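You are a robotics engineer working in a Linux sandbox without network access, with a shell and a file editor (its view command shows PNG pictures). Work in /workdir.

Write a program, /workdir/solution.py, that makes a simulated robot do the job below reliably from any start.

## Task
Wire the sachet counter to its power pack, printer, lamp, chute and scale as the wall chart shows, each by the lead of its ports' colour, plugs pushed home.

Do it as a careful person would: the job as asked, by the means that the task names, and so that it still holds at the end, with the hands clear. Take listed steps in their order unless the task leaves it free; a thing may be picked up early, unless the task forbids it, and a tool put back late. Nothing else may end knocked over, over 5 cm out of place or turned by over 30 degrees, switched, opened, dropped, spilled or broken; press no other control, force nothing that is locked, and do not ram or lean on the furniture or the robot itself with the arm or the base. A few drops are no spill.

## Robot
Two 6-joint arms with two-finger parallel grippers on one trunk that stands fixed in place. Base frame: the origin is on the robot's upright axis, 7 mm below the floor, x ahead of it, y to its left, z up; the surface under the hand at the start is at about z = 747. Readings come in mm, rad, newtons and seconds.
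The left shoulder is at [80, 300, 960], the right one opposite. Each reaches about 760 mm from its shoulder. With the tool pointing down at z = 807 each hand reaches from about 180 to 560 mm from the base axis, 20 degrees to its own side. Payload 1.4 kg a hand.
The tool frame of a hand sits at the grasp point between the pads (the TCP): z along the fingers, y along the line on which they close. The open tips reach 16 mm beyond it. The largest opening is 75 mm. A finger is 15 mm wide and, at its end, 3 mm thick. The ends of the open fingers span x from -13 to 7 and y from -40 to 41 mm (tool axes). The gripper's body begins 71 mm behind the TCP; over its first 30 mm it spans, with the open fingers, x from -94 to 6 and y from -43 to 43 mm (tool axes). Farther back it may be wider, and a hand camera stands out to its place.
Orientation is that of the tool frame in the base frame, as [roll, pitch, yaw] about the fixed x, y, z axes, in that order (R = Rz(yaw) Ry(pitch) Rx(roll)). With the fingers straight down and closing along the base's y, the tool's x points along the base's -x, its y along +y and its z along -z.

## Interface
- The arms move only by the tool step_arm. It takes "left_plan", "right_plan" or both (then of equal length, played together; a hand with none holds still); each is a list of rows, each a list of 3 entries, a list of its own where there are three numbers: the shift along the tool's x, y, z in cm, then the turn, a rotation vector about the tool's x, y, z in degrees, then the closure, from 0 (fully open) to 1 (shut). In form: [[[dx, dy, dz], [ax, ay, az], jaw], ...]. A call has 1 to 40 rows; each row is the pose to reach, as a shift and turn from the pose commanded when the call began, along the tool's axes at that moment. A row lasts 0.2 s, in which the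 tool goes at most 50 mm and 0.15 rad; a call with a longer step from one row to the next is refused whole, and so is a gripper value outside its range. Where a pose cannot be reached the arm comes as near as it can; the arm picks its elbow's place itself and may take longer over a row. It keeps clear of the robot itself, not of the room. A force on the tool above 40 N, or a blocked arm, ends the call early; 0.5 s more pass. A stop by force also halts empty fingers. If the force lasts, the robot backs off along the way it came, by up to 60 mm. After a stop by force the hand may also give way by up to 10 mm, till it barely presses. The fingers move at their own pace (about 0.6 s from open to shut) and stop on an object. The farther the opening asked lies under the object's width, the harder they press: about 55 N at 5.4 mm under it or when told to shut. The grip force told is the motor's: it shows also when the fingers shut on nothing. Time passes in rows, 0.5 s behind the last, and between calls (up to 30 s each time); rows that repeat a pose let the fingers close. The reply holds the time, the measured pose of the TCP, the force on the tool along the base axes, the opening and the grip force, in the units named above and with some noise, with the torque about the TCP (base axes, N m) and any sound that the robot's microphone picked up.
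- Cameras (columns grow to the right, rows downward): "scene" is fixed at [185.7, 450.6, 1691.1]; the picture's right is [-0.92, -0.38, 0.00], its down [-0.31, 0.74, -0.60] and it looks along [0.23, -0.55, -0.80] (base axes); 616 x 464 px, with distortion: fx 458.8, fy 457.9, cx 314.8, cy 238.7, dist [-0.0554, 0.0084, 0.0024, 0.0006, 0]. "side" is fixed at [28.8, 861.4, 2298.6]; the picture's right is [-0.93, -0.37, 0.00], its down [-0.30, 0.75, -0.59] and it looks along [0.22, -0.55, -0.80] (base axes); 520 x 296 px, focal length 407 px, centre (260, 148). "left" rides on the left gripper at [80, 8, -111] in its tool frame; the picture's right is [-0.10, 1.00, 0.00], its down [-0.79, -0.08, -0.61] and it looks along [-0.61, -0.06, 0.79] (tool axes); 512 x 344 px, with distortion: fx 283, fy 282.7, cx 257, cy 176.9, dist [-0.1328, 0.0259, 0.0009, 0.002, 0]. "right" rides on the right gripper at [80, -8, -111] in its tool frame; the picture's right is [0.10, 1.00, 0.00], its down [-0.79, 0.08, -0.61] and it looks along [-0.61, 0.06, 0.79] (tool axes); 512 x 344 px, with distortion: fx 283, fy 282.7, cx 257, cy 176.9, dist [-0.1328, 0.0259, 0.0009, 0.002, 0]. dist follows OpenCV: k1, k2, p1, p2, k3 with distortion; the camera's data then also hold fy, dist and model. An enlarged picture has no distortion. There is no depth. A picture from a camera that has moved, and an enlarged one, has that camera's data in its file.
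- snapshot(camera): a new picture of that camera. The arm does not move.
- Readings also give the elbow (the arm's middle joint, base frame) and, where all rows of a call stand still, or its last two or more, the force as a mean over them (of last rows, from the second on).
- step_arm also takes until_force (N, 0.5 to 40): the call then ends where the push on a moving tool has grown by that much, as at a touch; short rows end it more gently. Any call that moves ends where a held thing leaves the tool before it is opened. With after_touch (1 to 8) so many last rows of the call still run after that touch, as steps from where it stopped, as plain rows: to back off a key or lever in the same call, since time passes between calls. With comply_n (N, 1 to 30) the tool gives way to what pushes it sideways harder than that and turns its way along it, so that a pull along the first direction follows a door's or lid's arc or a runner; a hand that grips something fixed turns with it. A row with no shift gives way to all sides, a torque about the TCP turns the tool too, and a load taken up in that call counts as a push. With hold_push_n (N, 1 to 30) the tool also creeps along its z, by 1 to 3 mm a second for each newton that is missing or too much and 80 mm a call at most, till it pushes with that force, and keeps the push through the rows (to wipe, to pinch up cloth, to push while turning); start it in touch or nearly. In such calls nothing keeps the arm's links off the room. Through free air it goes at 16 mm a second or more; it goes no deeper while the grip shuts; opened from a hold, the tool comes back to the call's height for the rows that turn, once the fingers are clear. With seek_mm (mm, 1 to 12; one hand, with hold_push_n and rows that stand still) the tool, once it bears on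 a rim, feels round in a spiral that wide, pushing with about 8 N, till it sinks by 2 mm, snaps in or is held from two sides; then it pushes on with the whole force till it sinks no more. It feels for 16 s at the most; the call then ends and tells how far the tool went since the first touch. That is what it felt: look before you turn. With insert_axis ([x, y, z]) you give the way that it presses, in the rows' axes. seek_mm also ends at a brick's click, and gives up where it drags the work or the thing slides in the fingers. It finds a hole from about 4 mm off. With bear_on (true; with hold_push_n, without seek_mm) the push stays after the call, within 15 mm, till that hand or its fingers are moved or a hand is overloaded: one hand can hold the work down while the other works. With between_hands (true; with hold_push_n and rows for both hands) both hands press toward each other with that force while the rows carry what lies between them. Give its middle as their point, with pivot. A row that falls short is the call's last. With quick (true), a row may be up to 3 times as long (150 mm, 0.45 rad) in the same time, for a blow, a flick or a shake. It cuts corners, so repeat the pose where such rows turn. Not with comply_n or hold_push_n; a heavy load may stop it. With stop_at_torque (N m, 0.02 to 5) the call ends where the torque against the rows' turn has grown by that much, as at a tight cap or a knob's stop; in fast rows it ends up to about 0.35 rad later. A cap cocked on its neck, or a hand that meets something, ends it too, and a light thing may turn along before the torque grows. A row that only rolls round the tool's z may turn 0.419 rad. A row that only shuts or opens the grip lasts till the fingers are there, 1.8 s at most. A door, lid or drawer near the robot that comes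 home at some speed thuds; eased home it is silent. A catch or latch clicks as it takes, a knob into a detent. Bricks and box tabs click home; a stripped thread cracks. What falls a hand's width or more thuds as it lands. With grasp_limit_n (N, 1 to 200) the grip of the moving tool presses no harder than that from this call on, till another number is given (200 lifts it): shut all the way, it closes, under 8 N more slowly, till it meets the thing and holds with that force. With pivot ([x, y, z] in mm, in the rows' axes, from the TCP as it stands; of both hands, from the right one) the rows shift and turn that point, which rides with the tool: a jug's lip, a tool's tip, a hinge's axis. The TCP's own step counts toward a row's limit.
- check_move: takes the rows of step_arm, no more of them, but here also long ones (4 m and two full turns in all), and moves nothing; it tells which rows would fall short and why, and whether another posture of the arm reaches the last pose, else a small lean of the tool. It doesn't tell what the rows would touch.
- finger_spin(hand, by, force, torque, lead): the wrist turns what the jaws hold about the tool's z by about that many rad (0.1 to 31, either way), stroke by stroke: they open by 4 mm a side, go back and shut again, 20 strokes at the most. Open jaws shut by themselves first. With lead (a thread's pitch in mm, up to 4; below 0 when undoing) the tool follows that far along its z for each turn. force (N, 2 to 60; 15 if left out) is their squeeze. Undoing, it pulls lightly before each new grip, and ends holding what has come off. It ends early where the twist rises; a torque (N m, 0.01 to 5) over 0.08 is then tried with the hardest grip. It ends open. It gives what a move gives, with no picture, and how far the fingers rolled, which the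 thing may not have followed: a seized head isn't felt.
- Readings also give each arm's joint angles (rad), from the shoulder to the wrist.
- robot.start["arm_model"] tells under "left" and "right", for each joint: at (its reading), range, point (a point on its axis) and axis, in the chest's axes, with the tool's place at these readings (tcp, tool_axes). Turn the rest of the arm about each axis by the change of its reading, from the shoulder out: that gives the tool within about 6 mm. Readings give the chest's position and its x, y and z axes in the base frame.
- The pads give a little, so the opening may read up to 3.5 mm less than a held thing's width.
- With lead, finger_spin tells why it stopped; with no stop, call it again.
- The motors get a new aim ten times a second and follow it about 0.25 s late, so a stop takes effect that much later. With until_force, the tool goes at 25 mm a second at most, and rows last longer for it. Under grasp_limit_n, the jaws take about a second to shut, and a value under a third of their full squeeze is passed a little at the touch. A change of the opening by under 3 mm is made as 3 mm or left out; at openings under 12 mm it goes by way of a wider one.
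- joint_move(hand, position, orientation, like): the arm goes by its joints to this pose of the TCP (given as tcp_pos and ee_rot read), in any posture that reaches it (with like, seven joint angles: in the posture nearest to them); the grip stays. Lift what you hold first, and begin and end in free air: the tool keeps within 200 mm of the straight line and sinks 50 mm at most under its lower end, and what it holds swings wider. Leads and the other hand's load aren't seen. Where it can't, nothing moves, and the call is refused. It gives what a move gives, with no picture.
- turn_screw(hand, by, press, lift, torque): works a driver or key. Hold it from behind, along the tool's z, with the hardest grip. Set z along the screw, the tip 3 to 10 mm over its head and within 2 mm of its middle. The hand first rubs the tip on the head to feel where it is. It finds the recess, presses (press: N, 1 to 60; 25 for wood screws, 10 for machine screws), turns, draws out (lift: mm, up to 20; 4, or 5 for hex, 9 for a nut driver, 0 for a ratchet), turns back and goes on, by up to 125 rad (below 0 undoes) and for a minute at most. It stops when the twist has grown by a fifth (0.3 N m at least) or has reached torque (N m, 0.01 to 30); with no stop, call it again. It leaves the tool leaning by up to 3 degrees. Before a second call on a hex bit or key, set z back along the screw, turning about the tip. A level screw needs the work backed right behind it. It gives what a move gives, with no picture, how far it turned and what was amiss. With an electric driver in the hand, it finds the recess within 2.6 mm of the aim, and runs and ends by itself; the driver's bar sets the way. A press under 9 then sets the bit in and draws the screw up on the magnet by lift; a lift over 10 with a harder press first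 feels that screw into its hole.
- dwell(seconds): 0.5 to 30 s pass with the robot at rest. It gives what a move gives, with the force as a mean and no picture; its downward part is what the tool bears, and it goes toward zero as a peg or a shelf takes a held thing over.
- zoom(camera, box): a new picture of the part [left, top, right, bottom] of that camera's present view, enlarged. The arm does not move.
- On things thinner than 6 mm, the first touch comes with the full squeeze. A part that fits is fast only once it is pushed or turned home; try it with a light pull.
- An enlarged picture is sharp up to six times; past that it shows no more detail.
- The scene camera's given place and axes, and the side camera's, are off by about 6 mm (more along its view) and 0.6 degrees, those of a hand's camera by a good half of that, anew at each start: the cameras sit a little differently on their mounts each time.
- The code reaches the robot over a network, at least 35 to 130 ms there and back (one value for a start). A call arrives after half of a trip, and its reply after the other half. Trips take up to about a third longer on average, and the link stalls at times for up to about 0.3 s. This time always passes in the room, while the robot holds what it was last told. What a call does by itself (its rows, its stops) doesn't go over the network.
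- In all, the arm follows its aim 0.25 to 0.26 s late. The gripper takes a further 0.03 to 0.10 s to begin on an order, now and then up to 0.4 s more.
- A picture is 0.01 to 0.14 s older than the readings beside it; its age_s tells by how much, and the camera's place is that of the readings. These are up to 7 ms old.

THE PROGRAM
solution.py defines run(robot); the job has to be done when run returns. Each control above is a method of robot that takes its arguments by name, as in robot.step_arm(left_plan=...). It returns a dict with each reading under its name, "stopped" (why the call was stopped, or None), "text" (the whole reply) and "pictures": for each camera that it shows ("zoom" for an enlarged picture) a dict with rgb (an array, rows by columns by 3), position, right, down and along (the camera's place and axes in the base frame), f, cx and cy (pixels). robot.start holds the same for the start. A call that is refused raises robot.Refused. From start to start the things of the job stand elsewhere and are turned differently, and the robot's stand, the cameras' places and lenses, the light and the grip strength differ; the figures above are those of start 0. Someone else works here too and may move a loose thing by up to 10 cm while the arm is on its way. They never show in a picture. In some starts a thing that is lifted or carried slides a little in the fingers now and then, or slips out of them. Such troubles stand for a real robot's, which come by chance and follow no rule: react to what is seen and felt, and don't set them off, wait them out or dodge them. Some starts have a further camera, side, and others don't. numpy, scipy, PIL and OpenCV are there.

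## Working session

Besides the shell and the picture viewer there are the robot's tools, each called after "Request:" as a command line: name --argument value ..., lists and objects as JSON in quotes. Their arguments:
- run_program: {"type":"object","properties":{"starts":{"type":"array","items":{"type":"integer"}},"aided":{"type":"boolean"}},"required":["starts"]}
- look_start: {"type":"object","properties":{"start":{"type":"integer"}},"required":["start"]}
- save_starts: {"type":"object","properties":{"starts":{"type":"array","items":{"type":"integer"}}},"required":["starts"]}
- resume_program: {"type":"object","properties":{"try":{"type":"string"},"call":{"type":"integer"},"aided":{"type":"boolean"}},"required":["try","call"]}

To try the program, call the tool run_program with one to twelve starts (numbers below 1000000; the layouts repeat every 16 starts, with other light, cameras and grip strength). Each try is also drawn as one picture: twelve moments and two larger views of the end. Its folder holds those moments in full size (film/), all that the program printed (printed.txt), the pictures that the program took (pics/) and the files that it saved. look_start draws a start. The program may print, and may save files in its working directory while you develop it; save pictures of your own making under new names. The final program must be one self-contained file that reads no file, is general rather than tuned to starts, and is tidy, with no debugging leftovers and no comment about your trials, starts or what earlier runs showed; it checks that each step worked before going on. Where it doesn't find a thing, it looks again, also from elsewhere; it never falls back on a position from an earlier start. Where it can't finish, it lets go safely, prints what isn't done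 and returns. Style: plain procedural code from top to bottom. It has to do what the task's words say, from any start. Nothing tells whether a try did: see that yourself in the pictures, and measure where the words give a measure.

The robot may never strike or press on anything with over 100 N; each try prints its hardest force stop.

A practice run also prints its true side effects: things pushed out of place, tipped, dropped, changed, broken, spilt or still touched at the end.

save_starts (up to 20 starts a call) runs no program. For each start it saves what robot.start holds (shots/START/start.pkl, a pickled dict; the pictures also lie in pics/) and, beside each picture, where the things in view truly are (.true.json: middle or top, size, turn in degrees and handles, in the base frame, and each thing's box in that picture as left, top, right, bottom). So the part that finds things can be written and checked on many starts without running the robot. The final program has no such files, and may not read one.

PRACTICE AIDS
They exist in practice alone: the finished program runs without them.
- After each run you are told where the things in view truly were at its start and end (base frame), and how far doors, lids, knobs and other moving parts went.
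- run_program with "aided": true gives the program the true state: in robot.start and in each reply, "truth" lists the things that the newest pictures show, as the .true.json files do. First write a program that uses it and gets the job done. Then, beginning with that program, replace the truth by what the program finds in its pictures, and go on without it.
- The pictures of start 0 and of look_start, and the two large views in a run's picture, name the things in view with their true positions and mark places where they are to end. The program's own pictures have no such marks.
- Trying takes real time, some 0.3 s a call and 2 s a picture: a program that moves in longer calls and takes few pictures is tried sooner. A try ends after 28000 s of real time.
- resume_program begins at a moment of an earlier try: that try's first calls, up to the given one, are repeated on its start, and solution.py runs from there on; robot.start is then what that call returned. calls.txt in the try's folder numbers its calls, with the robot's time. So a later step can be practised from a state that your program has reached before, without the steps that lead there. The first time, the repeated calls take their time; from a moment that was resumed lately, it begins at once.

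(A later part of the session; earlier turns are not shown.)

View /workdir/v/m.png

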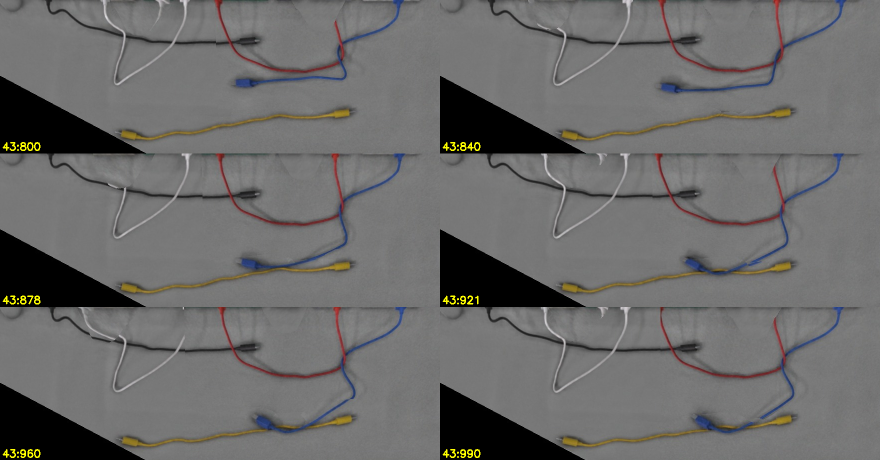

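```bash
cd /workdir && wc -l src/*.py && cat src/[a-f]_*.py src/dev.py > solution.py; python3 lint.py; cat src/f_plan.py
```

```text
   347 src/a_base.py
   347 src/b_cal.py
   157 src/c_plan.py
   251 src/d_see.py
    78 src/dev.py
    52 src/e1.py
    48 src/e2.py
    33 src/e3.py
    20 src/e4.py
    88 src/e5.py
    34 src/e6.py
     8 src/e7.py
    69 src/e8.py
    67 src/e9.py
   317 src/e_grip.py
   344 src/f_plan.py
    33 src/kin0.py
    87 src/mot0.py
    90 src/vis0.py
     6 src/x1.py
  2476 total
unused {'time'}
# ---------------------------------------------------------------- choosing the next move

def survey(first):
    """Pictures of the whole table, from both hands in turn and from other places each time."""
    views = []
    for hand in sorted(SIDE, key=lambda hand: hand != first):
        make_way_for(hand)
        y = 200 * SIDE[hand] - 10 + 35 * np.sin(2.4 * S["surveys"])
        near = [tool(0, pitch, [x, y, 195]) for pitch in (-12, 0, 15) for x in range(-280, -150, 10)]
        near = [T for T in near if apply(bench_in_base(S["cal"]) @ T, camera_mount(hand)[:3, 3])[0] > TRUNK_FRONT + 10]
        far = [tool(0, pitch, [-160, y, 195]) for pitch in (0, 10, 20)]
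        for poses in (far, near) if hand == first else (near, far):
            travel(hand, best_pose(hand, poses))
            if S["opening"][hand] and set_fingers(hand, 0.0) > EMPTY:
                raise Trouble("a lead hangs in the %s hand" % hand)
            views += [look(hand, box) for box in ((0, 0, 300, 202), (212, 0, 512, 202))]
    S["surveys"] += 1
    return views


def on_table(places):
    return np.c_[places, np.full(len(places), TABLE + 5)]


def loose_ends(colour, layers, clouds):
    """The ends of a lead that are still to be plugged in. Adds the lead's hidden parts to its cloud."""
    ports = sorted((port for port in range(10) if COLOURS[port % 5] == colour), key=lambda port: port_place(port)[1])
    free = [port for port in ports if port not in S["plugged"]]
    if not free or len(clouds[colour]) < 30:
        return []
    plugs = [next((near for near in S["sighted"] if np.linalg.norm(near[:2, 3] - plug[:2, 3]) < 10), plug)
             for plug in find_plugs(layers, clouds, colour)[:len(free)]]
    known = [plug[:2, 3] for plug in plugs] + [cord_start(port)[:2] for port in ports if port not in free]
    middle = clouds[colour][len(clouds[colour]) // 2, :2]
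    line = trace(clouds[colour], *(known or [trace(clouds[colour], middle)[-1]]))
    hidden = max(0.0, LEAD - STEP * len(line) - BODY * (2 - len(free))) * len(known[:1])
    lines = [line, line[::-1]] if plugs else [line[::-1], line]
    ends = [{"colour": colour, "plug": plug, "line": line, "hidden": hidden * (plug is None)}
            for plug, line, _ in zip(plugs + [None, None], lines, free)]
    for end, port in zip(sorted(ends, key=lambda end: end["line"][0, 1]), free):
        end["port"] = port
    clouds[colour] = np.concatenate([clouds[colour], on_table(line), *[on_table(apply(plug, solid)[:, :2]) for plug in plugs for solid in plug_solids(colour)]])
    return ends


def inside(places):
    """How far places are from the table's edges."""
    return np.min([to_edge(places), places[..., 0] - MAP_CORNER[0], places[..., 1] - MAP_CORNER[1]], axis=0)


def openness(places):
    """How far places are from the table's edges and from under the robot's trunk."""
    ahead = apply(bench_in_base(S["cal"]), on_table(places))[:, 0] - TRUNK_FRONT - 30
    return np.min([inside(places), ahead, places[:, 1] - MAP_CORNER[1] - 50], axis=0)


def plan_spots():
    """A grid of places and headings for laying a plug down, and how surely each hand can take it there."""
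    grid = np.stack(np.meshgrid(np.arange(-230.0, -35, 20), np.arange(-460.0, 401, 25), np.arange(-180.0, 180, 20), indexing="ij"), -1)
    S["spots"], S["handy"] = grid.reshape(-1, 3), {}
    for hand in SIDE:
        able = [room_at(hand, lying(*spot) @ plugging_grip(), 29.0) > 6 for spot in S["spots"]]
        surely = uniform_filter(np.reshape(able, grid.shape[:3]) * 1.0, 3, mode=["nearest", "nearest", "wrap"]).ravel()
        S["handy"][hand] = NearestNDInterpolator(S["spots"], surely * (1 + np.array(able)) / 2)


def direction(headings):
    return np.c_[np.cos(np.radians(headings)), np.sin(np.radians(headings))]


def dragged(line, held, plugged, shifts, turns):
    """How a lead comes to lie when its point number held is shifted and turned in each of these ways and let go.

    The lead is a chain of springy links that rubs on the table; points are complex numbers here.
    """
    nodes, shifts, turns = line @ [1, 1j], shifts @ [[1], [1j]], np.radians(turns)[:, None]
    order, links = np.arange(len(nodes)), np.diff(nodes)
    chain, bends = np.tri(len(nodes), len(links), -1), np.diff(np.eye(len(links) + 2)[2:], axis=0)
    springs = SPRING * bends.T * np.where(order[:-2], 1, 50) @ bends
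    friction = np.select([order < 2, order >= len(nodes) - 2], [PLUG_DRAG, 1e4 if plugged else PLUG_DRAG], 1)
    start = np.r_[line[0], np.unwrap(np.angle(links))]
    state, now, speed = start + 0 * turns, nodes + 0 * turns, 0 * turns
    for share in np.arange(1, 29) / 20:
        gripped = np.isin(order - held, (0, 1)) & (share <= 1)
        weight = 1e4 * gripped + friction * (np.abs(order - held) / 36 if share <= 1 else 1) / (speed + 0.6)
        miss = gripped * (now - nodes[held] - share * shifts - (nodes - nodes[held]) * np.exp(1j * share * turns))
        J = np.dstack([np.ones(now.shape), np.full(now.shape, 1j), 1j * chain * np.diff(now)[:, None]])
        weighted = J.conj().transpose(0, 2, 1) * weight[:, None]
        pull = (weighted @ miss[..., None]).real + ((state - SET * start) @ springs)[..., None]
        step = np.linalg.solve((weighted @ J).real + springs, pull)[..., 0]
        state = state - step / np.maximum(1, np.abs(step[:, 2:]).max(1, keepdims=True) / 0.3)
        after = state[:, :2] @ [[1], [1j]] + np.abs(links) * np.exp(1j * state[:, 2:]) @ chain.T
        now, speed = after, np.abs(after - now)
    return np.dstack([now.real, now.imag])


def hazard(lines, port):
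    """What speaks against these lies of a lead: near the table's edge or the devices, out of reach, kinked or curled."""
    bends = wrap(np.diff(bearing(np.diff(lines, axis=1))))
    curl = bends.sum(1) * np.sign(port_place(port)[1] - port_place((port + 5) % 10)[1])
    one, other = np.triu_indices(lines.shape[1], 7)
    apart = np.linalg.norm(lines[:, one] - lines[:, other], axis=2).min(1, initial=50)
    return (3 * np.maximum(0, 45 - inside(lines[:, [0, -1]])).sum(1) + np.maximum(0, 25 - inside(lines).min(1))
            + 0.5 * np.maximum(0, 50 - openness(lines[:, -1])) + 0.2 * np.maximum(0, lines[..., 0].max(1) + 40)
            + 0.3 * np.maximum(0, np.abs(bends).max(1) - 25) + 0.2 * np.maximum(0, np.abs(curl - 75) - 125) + 0.8 * (50 - apart))


def carry(end, behind, thing, places, headings):
    """The cost of carrying a lead to these places, and the spots where its plug then comes to lie."""
    line, tether, turns = end["line"][::3], tether_of(end["colour"], behind), wrap(headings - heading_of(thing))
    cost = (np.linalg.norm(places - thing[:2, 3], axis=1) / 100) ** 2 + np.abs(turns) * behind / 1000
    if tether:
        cost += 1000 * (np.linalg.norm(places - tether[0][:2], axis=1) > tether[1])
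    if len(line) < 5:
        return cost, np.c_[places, headings]
    lines = dragged(line, round((behind - end["hidden"]) / 3 / STEP), bool(tether), places - thing[:2, 3], turns)
    headings = bearing(lines[:, 0] - lines[:, 1])
    cost += np.maximum(0, hazard(lines, end["port"]) - hazard(line[None], end["port"]) / 2)
    return cost, np.c_[lines[:, 0] + end["hidden"] * direction(headings), headings]


def detour(colour, places):
    """How far places lie to the left or right of both ports of a lead."""
    right, left = sorted(port_place(port)[1] for port in range(10) if COLOURS[port % 5] == colour)
    return np.maximum(places[:, 1] - left, right - places[:, 1])


def crossings(end, layers, clouds):
    """For each lead that lies over this one, how far behind the plug it does so."""
    along = np.arange(0, max(1, STEP * (len(end["line"]) - 1) - HANG / 2 * len(ports_of(end["colour"]))))
    line = np.array([np.interp(along, STEP * np.arange(len(end["line"])), part) for part in end["line"].T]).T
    shown, over = sample(layers[end["colour"]], line - MAP_CORNER), {}
    for other in COLOURS:
        if other != end["colour"] and len(clouds[other]):
            apart, nearest = cKDTree(clouds[other][:, :2]).query(line)
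            hanging = (clouds[other][nearest, 2] > TABLE + 12) | (len(ports_of(other)) == 2)
            under = (apart < 3) & (hanging | (shown < 0.4 * np.median(shown)))
            if under.any():
                over[other] = along[under] + end["hidden"]
    return over


def beyond(start, places, points):
    """How far the straight ways from start to these places go past a cloud of points."""
    first = np.full(90, np.inf)
    for spread in (-3, 0, 3):
        np.minimum.at(first, np.int32((bearing(points - start) + spread) % 360 // 4) % 90, np.linalg.norm(points - start, axis=1))
    return np.linalg.norm(places - start, axis=1) - first[np.int32(bearing(places - start) % 360 // 4) % 90]


def tangle_cost(end, behind, start, places, clouds):
    """What speaks against carrying a lead that lies under others: it lifts them, or hooks round them."""
    cost = np.zeros(len(places))
    for other, along in end["over"].items():
        finished, points = len(ports_of(other)) == 2, clouds[other][:, :2]
        cost += max(0, 130 - np.abs(along - behind).min()) * (0.1 if finished else 0.2)
        if along.max() > behind:
            for outside, weight in ((-np.inf, 6), (25, 30), (75, 120)) if finished else ((-np.inf, 35),):
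                cost += weight * np.clip(beyond(start, places, points[detour(end["colour"], points) > outside]) / 50, 0, 1)
    return cost


def tried_cost(colour, kind, places):
    earlier = [place for other, done, place in S["tried"] if (other, done) == (colour, kind)]
    return 14 * np.exp(-(cdist(places, np.reshape(earlier, (-1, 2))) / 35) ** 2).sum(1)


def plug_moves(end, clouds):
    """The ways to plug this end in as it lies."""
    colour, plug, goal, moves = end["colour"], end["plug"], cord_start(end["port"])[None, :2], []
    way = min(60, carry(end, 0, plug, goal, np.zeros(1))[0][0]) + tangle_cost(end, 0, plug[:2, 3], goal, clouds)[0]
    for (rank, hand), skew in itertools.product(enumerate(hands_for(end["port"])), SKEWS):
        grip = plugging_grip(skew)
        free = free_room(colour, plug, 0, grip, clouds)
        room = min(room_at(hand, above(plug @ grip, height), opening_for(colour, 0, grip)) for height in (0, LIFT / 2, LIFT))
        if room > 5 and free > 2.5:
            cost = way + 150 * (end["port"] in S["on edge"]) + 2 * rank + 0.25 * abs(skew) + 0.5 * max(0, 14 - room) + max(0, 7 - free)
            cost += tried_cost(colour, "plug", [plug[:2, 3]])[0]
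            moves.append(dict(end, hand=hand, thing=plug, behind=0, grip=grip, skew=skew, target=None, cost=cost))
    return moves


def steep_grips(end, clouds):
    """The ways to take this end from above, by its plug or by its cord: for each hand and turn, the best."""
    colour, line = end["colour"], end["line"]
    things = [(0, end["plug"])] + [(STEP * k + end["hidden"], cord_at(clouds[colour], line[k], bearing(line[k - 2] - line[k + 2])))
                                   for k in range(9, len(line) - 14, 3)]
    for behind, thing in things:
        if thing is None or openness(thing[None, :2, 3])[0] < (-25 if to_edge(thing[:2, 3]) > 12 else np.inf):
            continue
        opening, best = opening_for(colour, behind), {}
        around = dict(clouds, own=on_table(line[np.abs(STEP * np.arange(len(line)) + end["hidden"] - behind) > 60]))
        for flip, (pitch, roll) in itertools.product((0, 180), TILTS):
            along = -10 * np.sin(np.radians(pitch)) * (-1 if flip else 1)
            grip = grip_pose(pitch, along, roll, flip, CORD if behind else RADIUS, opening)
            free = free_room(colour, thing, behind, grip, around)
            for hand in SIDE if free > 2.5 else []:
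                room = min(room_at(hand, above(thing @ grip, height), opening) for height in (0, LIFT))
                cost = 0.1 * abs(pitch) + 0.2 * abs(roll) + 0.5 * max(0, 16 - room) + max(0, 7 - free)
                cost += tried_cost(colour, "take", [thing[:2, 3]])[0]
                if behind:
                    cost += 6 + 0.04 * behind + 0.9 * abs(roll) + 0.8 * max(0, pitch - 20)
                    cost += 0.2 * max(0, behind + HANG + 40 - LEAD) * len(ports_of(colour)) + 60 * (end["port"] in S["on edge"])
                if room > 4 and cost < best.get((hand, flip), {"cost": np.inf})["cost"]:
                    best[hand, flip] = dict(end, hand=hand, thing=thing, behind=behind, grip=grip, cost=cost)
        if best:
            yield list(best.values())


def spot_costs(end, clouds, spots):
    """How badly each spot suits this end's plug."""
    colour, places, ahead = end["colour"], spots[:, :2], direction(spots[:, 2])
    others = cKDTree(np.concatenate([clouds[other][:, :2] for other in clouds if other != colour]))
    clear = np.min([others.query(places + along * ahead)[0] + bonus for along, bonus in ((-40, 10), (-15, 0), (5, 0), (25, 5))], axis=0)
    cost = 30 * (1 - np.max([S["handy"][hand](spots) for hand in hands_for(end["port"])], axis=0))
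    cost += np.maximum(0, 36 - clear) + np.maximum(0, 40 - openness(places)) + np.maximum(0, places[:, 0] + 70)
    for other in COLOURS:
        if len(ports_of(other)) == 2:
            outside = detour(colour, clouds[other])
            cost += 40 * (detour(colour, places) > outside[outside > 75].min(initial=np.inf) - 20)
    return cost + tried_cost(colour, "lay", places) + 0.02 * np.linalg.norm(places - cord_start(end["port"])[:2], axis=1)


def shift_moves(end, clouds, limit):
    """The ways to lay this end down elsewhere that cost less than limit. A rough guess picks those worth working out."""
    headings, line, suits, moves = S["spots"][:, 2], end["line"], spot_costs(end, clouds, S["spots"]), []
    for grips in steep_grips(end, clouds):
        behind, thing = grips[0]["behind"], grips[0]["thing"]
        tipping = end["port"] in S["on edge"] and not behind
        tip = pose(turn("x", TIP * (-1) ** (S["surveys"] // 2)), [0, 0, 9]) if tipping else np.eye(4)
        places = S["spots"][:, :2] - behind * direction(headings)
        base = 12 + np.maximum(0, 20 - openness(places)) + 1000 * (np.abs(wrap(headings - heading_of(thing))) > 120)
        base += np.maximum(tangle_cost(end, behind, thing[:2, 3], places, clouds),
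                           tangle_cost(end, behind, line[0], cord_start(end["port"])[None, :2], clouds))
        to_plug = line[0] - places
        trailing = np.abs(wrap(headings - bearing(to_plug))) + np.maximum(0, behind - end["hidden"] + 30 - np.linalg.norm(to_plug, axis=1))
        rough = base + suits + max(0, behind - 35) * trailing / 400 + 0.08 * np.linalg.norm(places - thing[:2, 3], axis=1)
        picks = [pick for pick in np.argsort(rough)[:500] if min(move["cost"] for move in grips) + rough[pick] < limit + 25]
        if not picks:
            continue
        cost, landed = carry(end, behind, thing, places[picks], headings[picks])
        cost += base[picks] + spot_costs(end, clouds, landed)
        for move, best in itertools.product(grips, np.argsort(cost)):
            target = lying(*places[picks[best]], headings[picks[best]], CORD if behind else RADIUS) @ tip
            if (move["cost"] + cost[best] < limit
                    and all(room_at(move["hand"], above(target @ move["grip"], height), 29.0) > 12 for height in (0, LIFT))
                    and free_room(end["colour"], target, behind, move["grip"], clouds) > 0):
                limit = move["cost"] + cost[best]
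                moves.append(dict(move, target=target, landed=landed[best], tipping=tipping, cost=limit))
    return moves


def next_move(ends, layers, clouds):
    """The best move. Leads on top come first, and those near the devices, as the others will hang over them."""
    best = {"cost": np.inf}
    seated = [apply(seat(port), solid) for port in S["plugged"] for solid in plug_solids(COLOURS[port % 5])[:2]]
    clouds = dict(clouds, seated=np.concatenate(seated + [np.zeros((0, 3))]))
    for end in ends:
        end["over"], out = crossings(end, layers, clouds), -end["line"][:, 0].mean()
        end["depth"] = 0.7 * out + 0.2 * min(out, 110) + 40 * sum(not ports_of(other) for other in end["over"])
    for end in ends:
        begun = ports_of(end["colour"]) or any(colour == end["colour"] for colour, _, _ in S["tried"][-1:])
        waiting = 80 + end["depth"] - min(other["depth"] for other in ends if not ports_of(other["colour"]) or other is end)
        end["turn"] = (0 if begun else waiting) + 20 * (end["port"] < 5 and not ports_of(end["colour"]))
    for end in sorted(ends, key=lambda end: end["turn"]):
        moves = plug_moves(end, clouds) if end["plug"] is not None else []
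        limit = min([best["cost"] - end["turn"]] + [move["cost"] for move in moves])
        if limit > 12:
            moves += shift_moves(end, clouds, limit)
        dev_print("  end", end["colour"], end["port"], end["line"][0].round(), end["plug"] is not None, round(end["hidden"]), {c: (int(a.min()), int(a.max())) for c, a in end["over"].items()}, round(end["turn"]), [(m["hand"][0], m["behind"], m["target"] is None, round(m["cost"])) for m in moves[-2:]])  # DEV
        best = min([best] + [dict(move, cost=move["cost"] + end["turn"]) for move in moves], key=lambda move: move["cost"])
    return best if "hand" in best else None


# ---------------------------------------------------------------- the job

def do_next_move():
    """Looks the table over and makes the move that helps most. A try that fails is remembered twice."""
    views = survey(min(SIDE, key=is_parked))
    if "spots" not in S:
        find_edge(views)
        plan_spots()
    layers, clouds = make_map(views)
    ends = [end for colour in COLOURS for end in loose_ends(colour, layers, clouds)]
    move = next_move(ends, layers, clouds)
    dev_move(views, clouds, ends, move)  # DEV
    S["idle"] = 0 if move else S["idle"] + 1
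    if move is None:
        raise Trouble("no lead can be taken as it lies")
    make_way_for(move["hand"])
    if move["target"] is None:
        S["tried"] += [(move["colour"], "plug", move["thing"][:2, 3])] * 2
        plug_in(move["hand"], move["port"], take_plug(move))
    else:
        S["tried"] += [(move["colour"], "lay", move["landed"][:2])]
        S["tried"] += [(move["colour"], "take", move["thing"][:2, 3])] * 2
        shift_lead(move)
        if move["tipping"]:
            S["on edge"].discard(move["port"])
    S["tried"].pop()


def attempt(step, *arguments):
    """Runs a step. If it fails, says why and brings the hands back to a safe state."""
    try:
        return step(*arguments)
    except (Trouble, S["robot"].Refused) as trouble:
        print("Setback:", trouble)
        dev_print("TROUBLE", trouble)  # DEV
        for hand in SIDE:
            let_go(hand)
    return None


def wire_up():
    """Makes moves till all plugs are in or nothing more helps. Then looks at them all, and gives those that are home."""
    for _ in range(MOVES - S["surveys"]):
        while S["suspect"]:
            attempt(check_port, S["suspect"].pop())
        if len(S["plugged"]) == 10 or S["idle"] == 5:
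            break
        attempt(do_next_move)
    return [port for port in sorted(S["plugged"], key=lambda port: port_place(port)[1]) if attempt(check_port, port)]


def run(robot):
    home = []
    try:
        get_ready(robot)
        for _ in range(3):
            home = wire_up()
            if len(home) == 10 and not S["suspect"]:
                break
        for hand in SIDE:
            S["opening"][hand] = OPEN
            attempt(park, hand)
    except (Trouble, robot.Refused) as trouble:
        print("Giving up:", trouble)
    for port in sorted(set(range(10)) - set(home)):
        print("Not done: the %s plug is not seen home in the %s." % (COLOURS[port % 5], DEVICES[port - 5] if port > 4 else "counter"))
    print("%d of 10 plugs are home." % len(home))
    dev_end(home)  # DEV
```

```bash
cd /workdir && cat src/e_grip.py
```

```text
# ---------------------------------------------------------------- taking and laying down

def grip_pose(pitch, along, roll=0, flip=0, radius=RADIUS, opening=0.0):
    """The tool in the frame of a thing that lies on the table, with the open fingers touching the table."""
    lean, tilt = np.radians(pitch), np.radians(roll)
    height = 6.5 * abs(np.sin(lean)) + 16 * np.cos(lean) - radius / np.cos(tilt) + (opening / 2 + 3) * abs(np.tan(tilt))
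    return pose(turn("x", tilt), [along, 0, 0]) @ tool(flip, pitch, [0, 0, height])


def plugging_grip(skew=0, pitch=LEAN):
    return pose(turn("z", np.radians(skew)), [-6, 0, 0]) @ grip_pose(pitch, -6.5)


def opening_for(colour, behind=0.0, grip=np.eye(4)):
    """How far the fingers open to take a lead this far behind its plug."""
    return 15.0 if behind else WIDTH[colour] + 12 + 18 * abs(grip[0, 1])


def above(T, height=LIFT):
    """A pose over T; a hand that leans aside draws back along that lean."""
    aside = T[:3, 1] * T[2, 1]
    return shifted(T, -height * aside[0], -height * aside[1], height)


def ports_of(colour):
    """The ports that a lead is plugged into."""
    return [port for port in S["plugged"] if COLOURS[port % 5] == colour]


def tether_of(colour, behind=0.0):
    """Where a lead is already plugged in, and how far from there the hand may carry it."""
    return (cord_start(ports_of(colour)[0]), LEAD - behind - 65) if ports_of(colour) else None


def apart_from(plug, colour, points):
    """The points that do not belong to this plug."""
    x, y, _ = apply(inv(plug), points).T
    return points[box_distance(x - PIN[colour] / 2, y, BODY + PIN[colour] / 2, WIDTH[colour] / 2, 1) > 2]


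def free_room(colour, thing, behind, grip, clouds):
    """How far the other leads stay from a grasp. Those that hang in the air are less surely placed."""
    others = np.concatenate([apart_from(thing, colour, clouds[other]) if other in ("black", "white") and not behind else clouds[other]
                             for other in clouds if other != colour])
    doubt = np.clip((others[:, 2] - TABLE - 8) / 2, 0, 5)
    return (distance_to(thing @ grip, opening_for(colour, behind, grip), others) - doubt).min(initial=50.0)


def sight_plug(hand, colour, guess, spread, reach):
    """Takes a close picture of a plug; gives its pose and the line of sight."""
    view = look_at(hand, guess[:3, 3], reach)
    plug, match = fit_plug(view, colour, guess, spread)
    if match < 0.8:
        plug, match = max((plug, match), fit_plug(view, colour, guess, 2 * np.array(spread)), key=lambda fit: fit[1])
    if match < 0.6:
        raise Trouble("the %s plug is not where it was expected" % colour)
    ray = plug[:3, 3] - view["camera"][:3, 3]
    return plug, ray / np.linalg.norm(ray)


def find_again(move):
    """Looks from close by for the plug or piece of cord that is to be taken. From there, shadows pass for black."""
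    hand, colour, thing = move["hand"], move["colour"], move["thing"]
    layers, clouds = make_map([look_at(hand, thing[:3, 3], 70)])
    found = [cord_at(clouds[colour], thing[:2, 3], heading_of(thing))] if move["behind"] else find_plugs(layers, clouds, colour)
    del clouds["black"]
    for now in found:
        if now is not None and np.linalg.norm(gap(now, thing) * [40, 40, 40, 1, 1, 1]) < 22:
            dev_print("  again", gap(now, thing)[2:5] * [57, 1, 1], free_room(colour, now, move["behind"], move["grip"], clouds))  # DEV
            if free_room(colour, now, move["behind"], move["grip"], clouds) < -2:
                raise Trouble("another lead is in the way of the %s one" % colour)
            return now
    S["sighted"] = [] if move["behind"] else found
    raise Trouble("the %s lead does not lie as it seemed to" % colour)


def check_held(hand, colour, behind=0.0, flat=True):
    """Raises unless the fingers hold a cord, a plug, or, with flat, a plug the right way up."""
    least, most = (WIDTH[colour] - 3.5, WIDTH[colour] + 1) if flat else (2 * RADIUS - 3.5, 2 * WIDTH[colour] - 12)
    if not (EMPTY if behind else least) < S["reply"][hand + "_width"] < (2 * CORD + 1 if behind else most):
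        raise Trouble("the fingers do not hold the %s lead" % colour)


def pick_up(move, thing):
    """Lowers the fingers to the table around a thing, shuts and lifts them. Tells how far ahead it sits in them."""
    hand, goal = move["hand"], thing @ move["grip"]
    if room_at(hand, goal, S["opening"][hand]) < 0:
        raise Trouble("no room to take the %s lead" % move["colour"])
    S["sighted"], aim = [], goal
    settle(hand, above(goal, 16), TIPS, [1.8, 1.8, 4])
    for _ in range(2):
        steer(hand, shifted(aim, z=2), TIPS)
        settle(hand, aim, TIPS, [2, 2, 3], 2)
        press(hand, aim, TIPS, [0, 0, -5.5 if move["behind"] else -3.5])
        dev_print("  down", gap(here(hand), goal) * [57, 57, 57, 1, 1, 1])  # DEV
        miss = (apply(here(hand), TIPS) - apply(goal, TIPS))[:2]
        if abs(miss @ goal[:2, 1]) < 2.5 or not move["behind"]:
            break
        aim = shifted(goal, *(-0.7 * miss))
    set_fingers(hand, 0.0)
    if not move["behind"] and 2 * RADIUS - 3.5 < S["reply"][hand + "_width"] < WIDTH[move["colour"]] - 3.5:
        S["on edge"].add(move["port"])
    along = apply(move["grip"] @ inv(here(hand)), thing[:3, 3])[0]
    dev_print("  shut", S["reply"][hand + "_width"], along)  # DEV
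    check_held(hand, move["colour"], move["behind"], move["target"] is None)
    glide(hand, above(goal), 14)
    check_held(hand, move["colour"], move["behind"], move["target"] is None)
    return along


def release(hand, place, height=LIFT):
    """Opens the hand and lifts it off a place. A bent cord stays wedged in it until it is wide open."""
    opening = max(S["opening"][hand], min(S["reply"][hand + "_width"] + 13, 30))
    set_fingers(hand, opening)
    for rise in (min(18, height), height):
        q = joints_for(hand, best_pose(hand, [shifted(above(place, rise), x=x) for x in (0, -rise / 3, rise / 3)], 4))
        play(hand, between(hand, S["aim"][hand], q, 15.0))
        S["opening"][hand] = max(opening, min(opening + 2 * clearance(hand, q, opening) - 6, 60))


def shift_lead(move):
    """Takes a plug, or the cord behind it, from above and lays it where it is easier to get at."""
    hand, colour, grip = move["hand"], move["colour"], move["grip"]
    S["opening"][hand] = opening_for(colour, move["behind"])
    travel(hand, above(move["thing"] @ grip))
    pick_up(move, find_again(move))
    goal = shifted(move["target"] @ grip, z=2)
    travel(hand, above(goal), tether_of(colour, move["behind"]))
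    glide(hand, above(goal, 10), 14)
    settle(hand, goal, TIPS, [8, 8, 3], 2)
    dev_print("  laid", gap(here(hand), goal) * [57, 57, 57, 1, 1, 1], S["reply"][hand + "_width"])  # DEV
    release(hand, goal)


# ---------------------------------------------------------------- plugging in

def sight_port(hand, port, plug):
    """Where this hand finds the port's seat, judged by the plates around it. plug hides a part of them."""
    view = look_at(hand, port_place(port), 70)
    solids = [apply(seat(other), solid) for other in S["plugged"] for solid in plug_solids(COLOURS[other % 5])[:2]]
    solids += [apply(plug, solid) for solid in plug_solids(COLOURS[port % 5])]
    view["free"] *= 1 - cover(view, view["camera"], solids, 1.5)
    arm = np.eye(6)
    arm[3:, :3] = np.cross(np.eye(3), port_place(port) - view["camera"][:3, 3]).T
    prior, camera = arm.T @ np.diag(np.array([0.008, 0.008, 0.008, 3, 2, 2]) ** -2.0) @ arm, view["camera"]
    for blur in (3, 2, 2, 1, 1, 0, 0):
        plates = {other: match_plate(view, camera, port_place(other), COLOURS[other % 5], blur) for other in range(10)}
        plates = {other: plate for other, plate in plates.items()
                  if plate and plate["quality"] > (0.25 if blur else 0.6) and (other % 5 or blur < 3)}
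        share = {other: 1.0 if other == port else 0.2 for other in plates}
        H = prior + sum(share[other] * plate["H"] for other, plate in plates.items())
        b = sum(share[other] * plate["b"] for other, plate in plates.items()) - prior @ gap(camera, view["camera"])
        camera = nudge(camera, np.linalg.solve(H, b))
    dev_print("  port", port, gap(view["camera"] @ inv(camera) @ seat(port), seat(port))[3:], {k: round(p["quality"], 2) for k, p in plates.items()})  # DEV
    return view["camera"] @ inv(camera) @ seat(port)


def push_home(hand, home, tip, pin):
    """Pushes a plug that touches its port, harder and harder while it goes in, till it snaps home.

    Then it eases off, and tells how far the plug is short of its seat.
    """
    def short():
        return apply(home, tip)[0] - apply(here(hand), tip)[0]

    strained = 0
    for force in (5, 9, 13, 17, 21, 22, 27):
        if force > 13 and short() > pin - 2.5 or force > 21 and short() > 5.5 or short() < -8:
            break
        if force > 21:
            press_harder(hand, force)
        else:
            press(hand, shifted(home, x=min(5 - short(), 2)), tip, [force, 0, 0], 4)
            strained = force
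        dev_print("  push", force, apply(here(hand), tip) - apply(home, tip) + [pin, 0, 0], turn("z", -S["cal"][0]) @ S["reply"][hand + "_wrist_force"], gap(here(hand), home)[:3] * 57)  # DEV
        if S["snaps"] or S["reply"]["stopped"] or S["reply"][hand + "_width"] < 2 * RADIUS - 3.5:
            break
    rest = shifted(home, *(apply(here(hand), tip) - apply(home, tip)))
    if S["reply"]["stopped"]:
        strained = 0
    if hand not in S["stopped"]:
        press(hand, rest, tip, [1, 0, 0], 1)
    while hand in S["stopped"] and felt_push(hand) > 3 and strained > -15:
        strained -= np.clip(felt_push(hand) / 2, 2, 8)
        press(hand, shifted(rest, x=5 * min(strained, 0)), tip, [max(strained, 0), 0, 0], 1)
        dev_print("  ease", strained, felt_push(hand), apply(here(hand), tip) - apply(home, tip) + [pin, 0, 0], gap(here(hand), home)[:3] * 57)  # DEV
    return short()


def leave_port(hand, port):
    S["plugged"] = sorted({*S["plugged"], port})
    if S["snaps"]:
        S["snapped"].add(port)
    set_fingers(hand, opening_for(COLOURS[port % 5]))
    glide(hand, shifted(here(hand), x=-25, z=45), 14)


def take_plug(move):
    """Takes a plug from behind, after two close looks from different sides. Gives it in the tool frame."""
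    hand, colour = move["hand"], move["colour"]
    S["opening"][hand] = opening_for(colour, 0, move["grip"])
    travel(hand, best_pose(hand, [above(move["thing"] @ plugging_grip(move["skew"], pitch), 65) for pitch in (15, 25, 35, LEAN)]))
    first, steep = sight_plug(hand, colour, find_again(move), [0.1, 2, 4, 4, 1.5, 0.1], 30)
    move["grip"] = inv(first) @ best_pose(hand, [first @ plugging_grip(move["skew"] + more) for more in (0, 6, -6, 12, -12)], 6)
    S["opening"][hand] = opening_for(colour, 0, move["grip"])
    travel(hand, above(first @ move["grip"], 26))
    plug, flat = sight_plug(hand, colour, first, [3, 3, 1.5, 0.1, 2, 3.5], 26)
    along = np.linalg.lstsq(np.c_[flat, steep], first[:3, 3] - plug[:3, 3], rcond=None)[0][0]
    ahead = pick_up(move, pose(turn("z", np.radians(heading_of(plug))), plug[:3, 3] + flat * np.clip(along, -7, 7)))
    return inv(plugging_grip()) @ pose(np.eye(3), [ahead, 0, 0])


def plug_in(hand, port, held):
    """Carries the held plug to its port, lines it up by sight and pushes it in."""
    colour, grip = COLOURS[port % 5], plugging_grip()
    before = best_pose(hand, [shifted(seat(port) @ inv(held), x=x) for x in (-55, -45, -35, -25)])
    away = min(PIN[colour] + 20, seat(port)[0, 3] - (before @ held)[0, 3])
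    travel(hand, shifted(before, z=24), tether_of(colour))
    glide(hand, shifted(seat(port) @ inv(held), x=-away, z=-2), 10)
    for _ in range(5):
        check_held(hand, colour)
        plug, _ = sight_plug(hand, colour, here(hand) @ held, [1.5, 3, 0.8, 1, 0.5, 1.5], 19)
        held = inv(here(hand)) @ plug
        dev_print("  held", gap(grip @ held, np.eye(4)) * [57, 57, 57, 1, 1, 1], S["reply"][hand + "_width"])  # DEV
        home, tip = sight_port(hand, port, plug) @ inv(held), apply(held, [BODY + PIN[colour], 0, 0])
        lean = max(0, apply(home, KNUCKLE)[0] + 1) / apply(home, KNUCKLE)[2]
        if lean > 0.12 or np.abs(gap(grip @ held, np.eye(4))[:3]).max() > 0.2:
            raise Trouble("the %s plug sits askew in the fingers" % colour)
        home = home @ pose(turn("y", -lean), tip - turn("y", -lean) @ tip)
        dev_print("  lean", lean * 57, apply(home, KNUCKLE)[0])  # DEV
        S["snaps"] = 0
        settle(hand, shifted(home, x=-PIN[colour] - 3), tip, [2, 0.9, 0.9])
        steer(hand, shifted(home, x=-PIN[colour] + 2), tip)
        dev_print("  touch", apply(here(hand), tip) - apply(home, tip) + [PIN[colour], 0, 0])  # DEV
        check_held(hand, colour)
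        if push_home(hand, home, tip, PIN[colour]) < 5 or S["snaps"]:
            leave_port(hand, port)
            return S["snaps"] or check_port(port)
        if hand in S["stopped"]:
            break
        for pull in (4, 8, 12, 16):
            if apply(here(hand), tip)[0] > apply(home, tip)[0] - PIN[colour] + 2.5:
                press(hand, shifted(home, x=-PIN[colour]), tip, [-pull, 0, 0], 4)
                dev_print("  pull", pull, apply(here(hand), tip) - apply(home, tip) + [PIN[colour], 0, 0])  # DEV
        if apply(here(hand), tip)[0] > apply(home, tip)[0] - PIN[colour] + 2.5:
            push_home(hand, home, tip, PIN[colour])
            leave_port(hand, port)
            return check_port(port)
        glide(hand, shifted(home, x=-away), 7)
    raise Trouble("the %s plug does not go in" % colour)


def hands_for(port):
    """The hands that can plug into this port, the nearer one first."""
    home = seat(port) @ plugging_grip()
    able = [hand for hand in SIDE if joint_room(joints_for(hand, home)) > 0.15 and room_at(hand, shifted(home, x=-30), 17.0) > 5]
    return sorted(able, key=lambda hand: abs(joints_for(hand, home)[0]))


def sight_seated(hand, port):
    """Looks at a port from above. Gives its seat and how far the plug stands out of it, or None without a plug."""
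    y = port_place(port)[1]
    S["opening"][hand] = opening_for(COLOURS[port % 5])
    travel(hand, best_pose(hand, [tool(0, pitch, [x, y, 70]) for pitch, x in ((0, -108), (12, -95), (25, -80), (LEAN, -60))]))
    home = sight_port(hand, port, seat(port))
    view = look_at(hand, home[:3, 3], 32)
    fits = [fit_plug(view, COLOURS[port % 5], shifted(home, x=-out), [0.5, 1, 1, 1.2, 0.4, 0.3]) for out in (0, 3, 6, 9)]
    plug, match = max(fits, key=lambda fit: fit[1])
    dev_print("seated", port, home[0, 3] - plug[0, 3], [round(fit[1], 2) for fit in fits])  # DEV
    return home, home[0, 3] - plug[0, 3] if match > 0.6 else None


def push_again(hand, port, home, out):
    """Grips a plug that stands out of its port and pushes it home."""
    colour, grip = COLOURS[port % 5], plugging_grip()
    travel(hand, shifted(home @ grip, x=-out - 20, z=35))
    settle(hand, shifted(home @ grip, x=-out - 4, z=16), TIPS, [2, 1.5, 3])
    settle(hand, shifted(home @ grip, x=-out), TIPS, [2, 1.2, 1.5])
    set_fingers(hand, 0.0)
    check_held(hand, colour)
    S["snaps"] = 0
    push_home(hand, home @ grip, apply(inv(grip), [BODY + PIN[colour], 0, 0]), PIN[colour])
    leave_port(hand, port)


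def check_port(port):
    """Makes sure that a plug is home, and forgets it if it has come out. Tells whether it is home."""
    def is_home():
        return out is not None and out < (3.2 if port in S["snapped"] else 1.8)

    hand = hands_for(port)[0]
    make_way_for(hand)
    home, out = sight_seated(hand, port)
    if out is not None and not is_home():
        push_again(hand, port, home, out)
        home, out = sight_seated(hand, port)
    if out is None:
        S["plugged"].remove(port)
        S["snapped"].discard(port)
    return is_home()


def let_go(hand):
    """After a mishap: puts down what the hand holds, opens it and draws it back."""
    if is_parked(hand):
        return
    now, width = here(hand), S["reply"][hand + "_width"]
    x, _, z = apply(now, TIPS)
    stops = [now]
    if S["opening"][hand] == 0 and width > EMPTY and z > TABLE + 15 and x < -2 * BODY - 2:
        lower = [shifted(now, x=min(0, -75 - x), z=share * (TABLE + 6 - z)) for share in (0, 0.25, 0.5, 0.75, 1)]
        stops += itertools.takewhile(lambda T: room_at(hand, T, width) > 0, lower)
    for T in stops:
        play(hand, between(hand, S["aim"][hand], joints_for(hand, T), 8.0))
    release(hand, stops[-1], np.clip(40 - lowest(hand, stops[-1]), 10, 75))
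```

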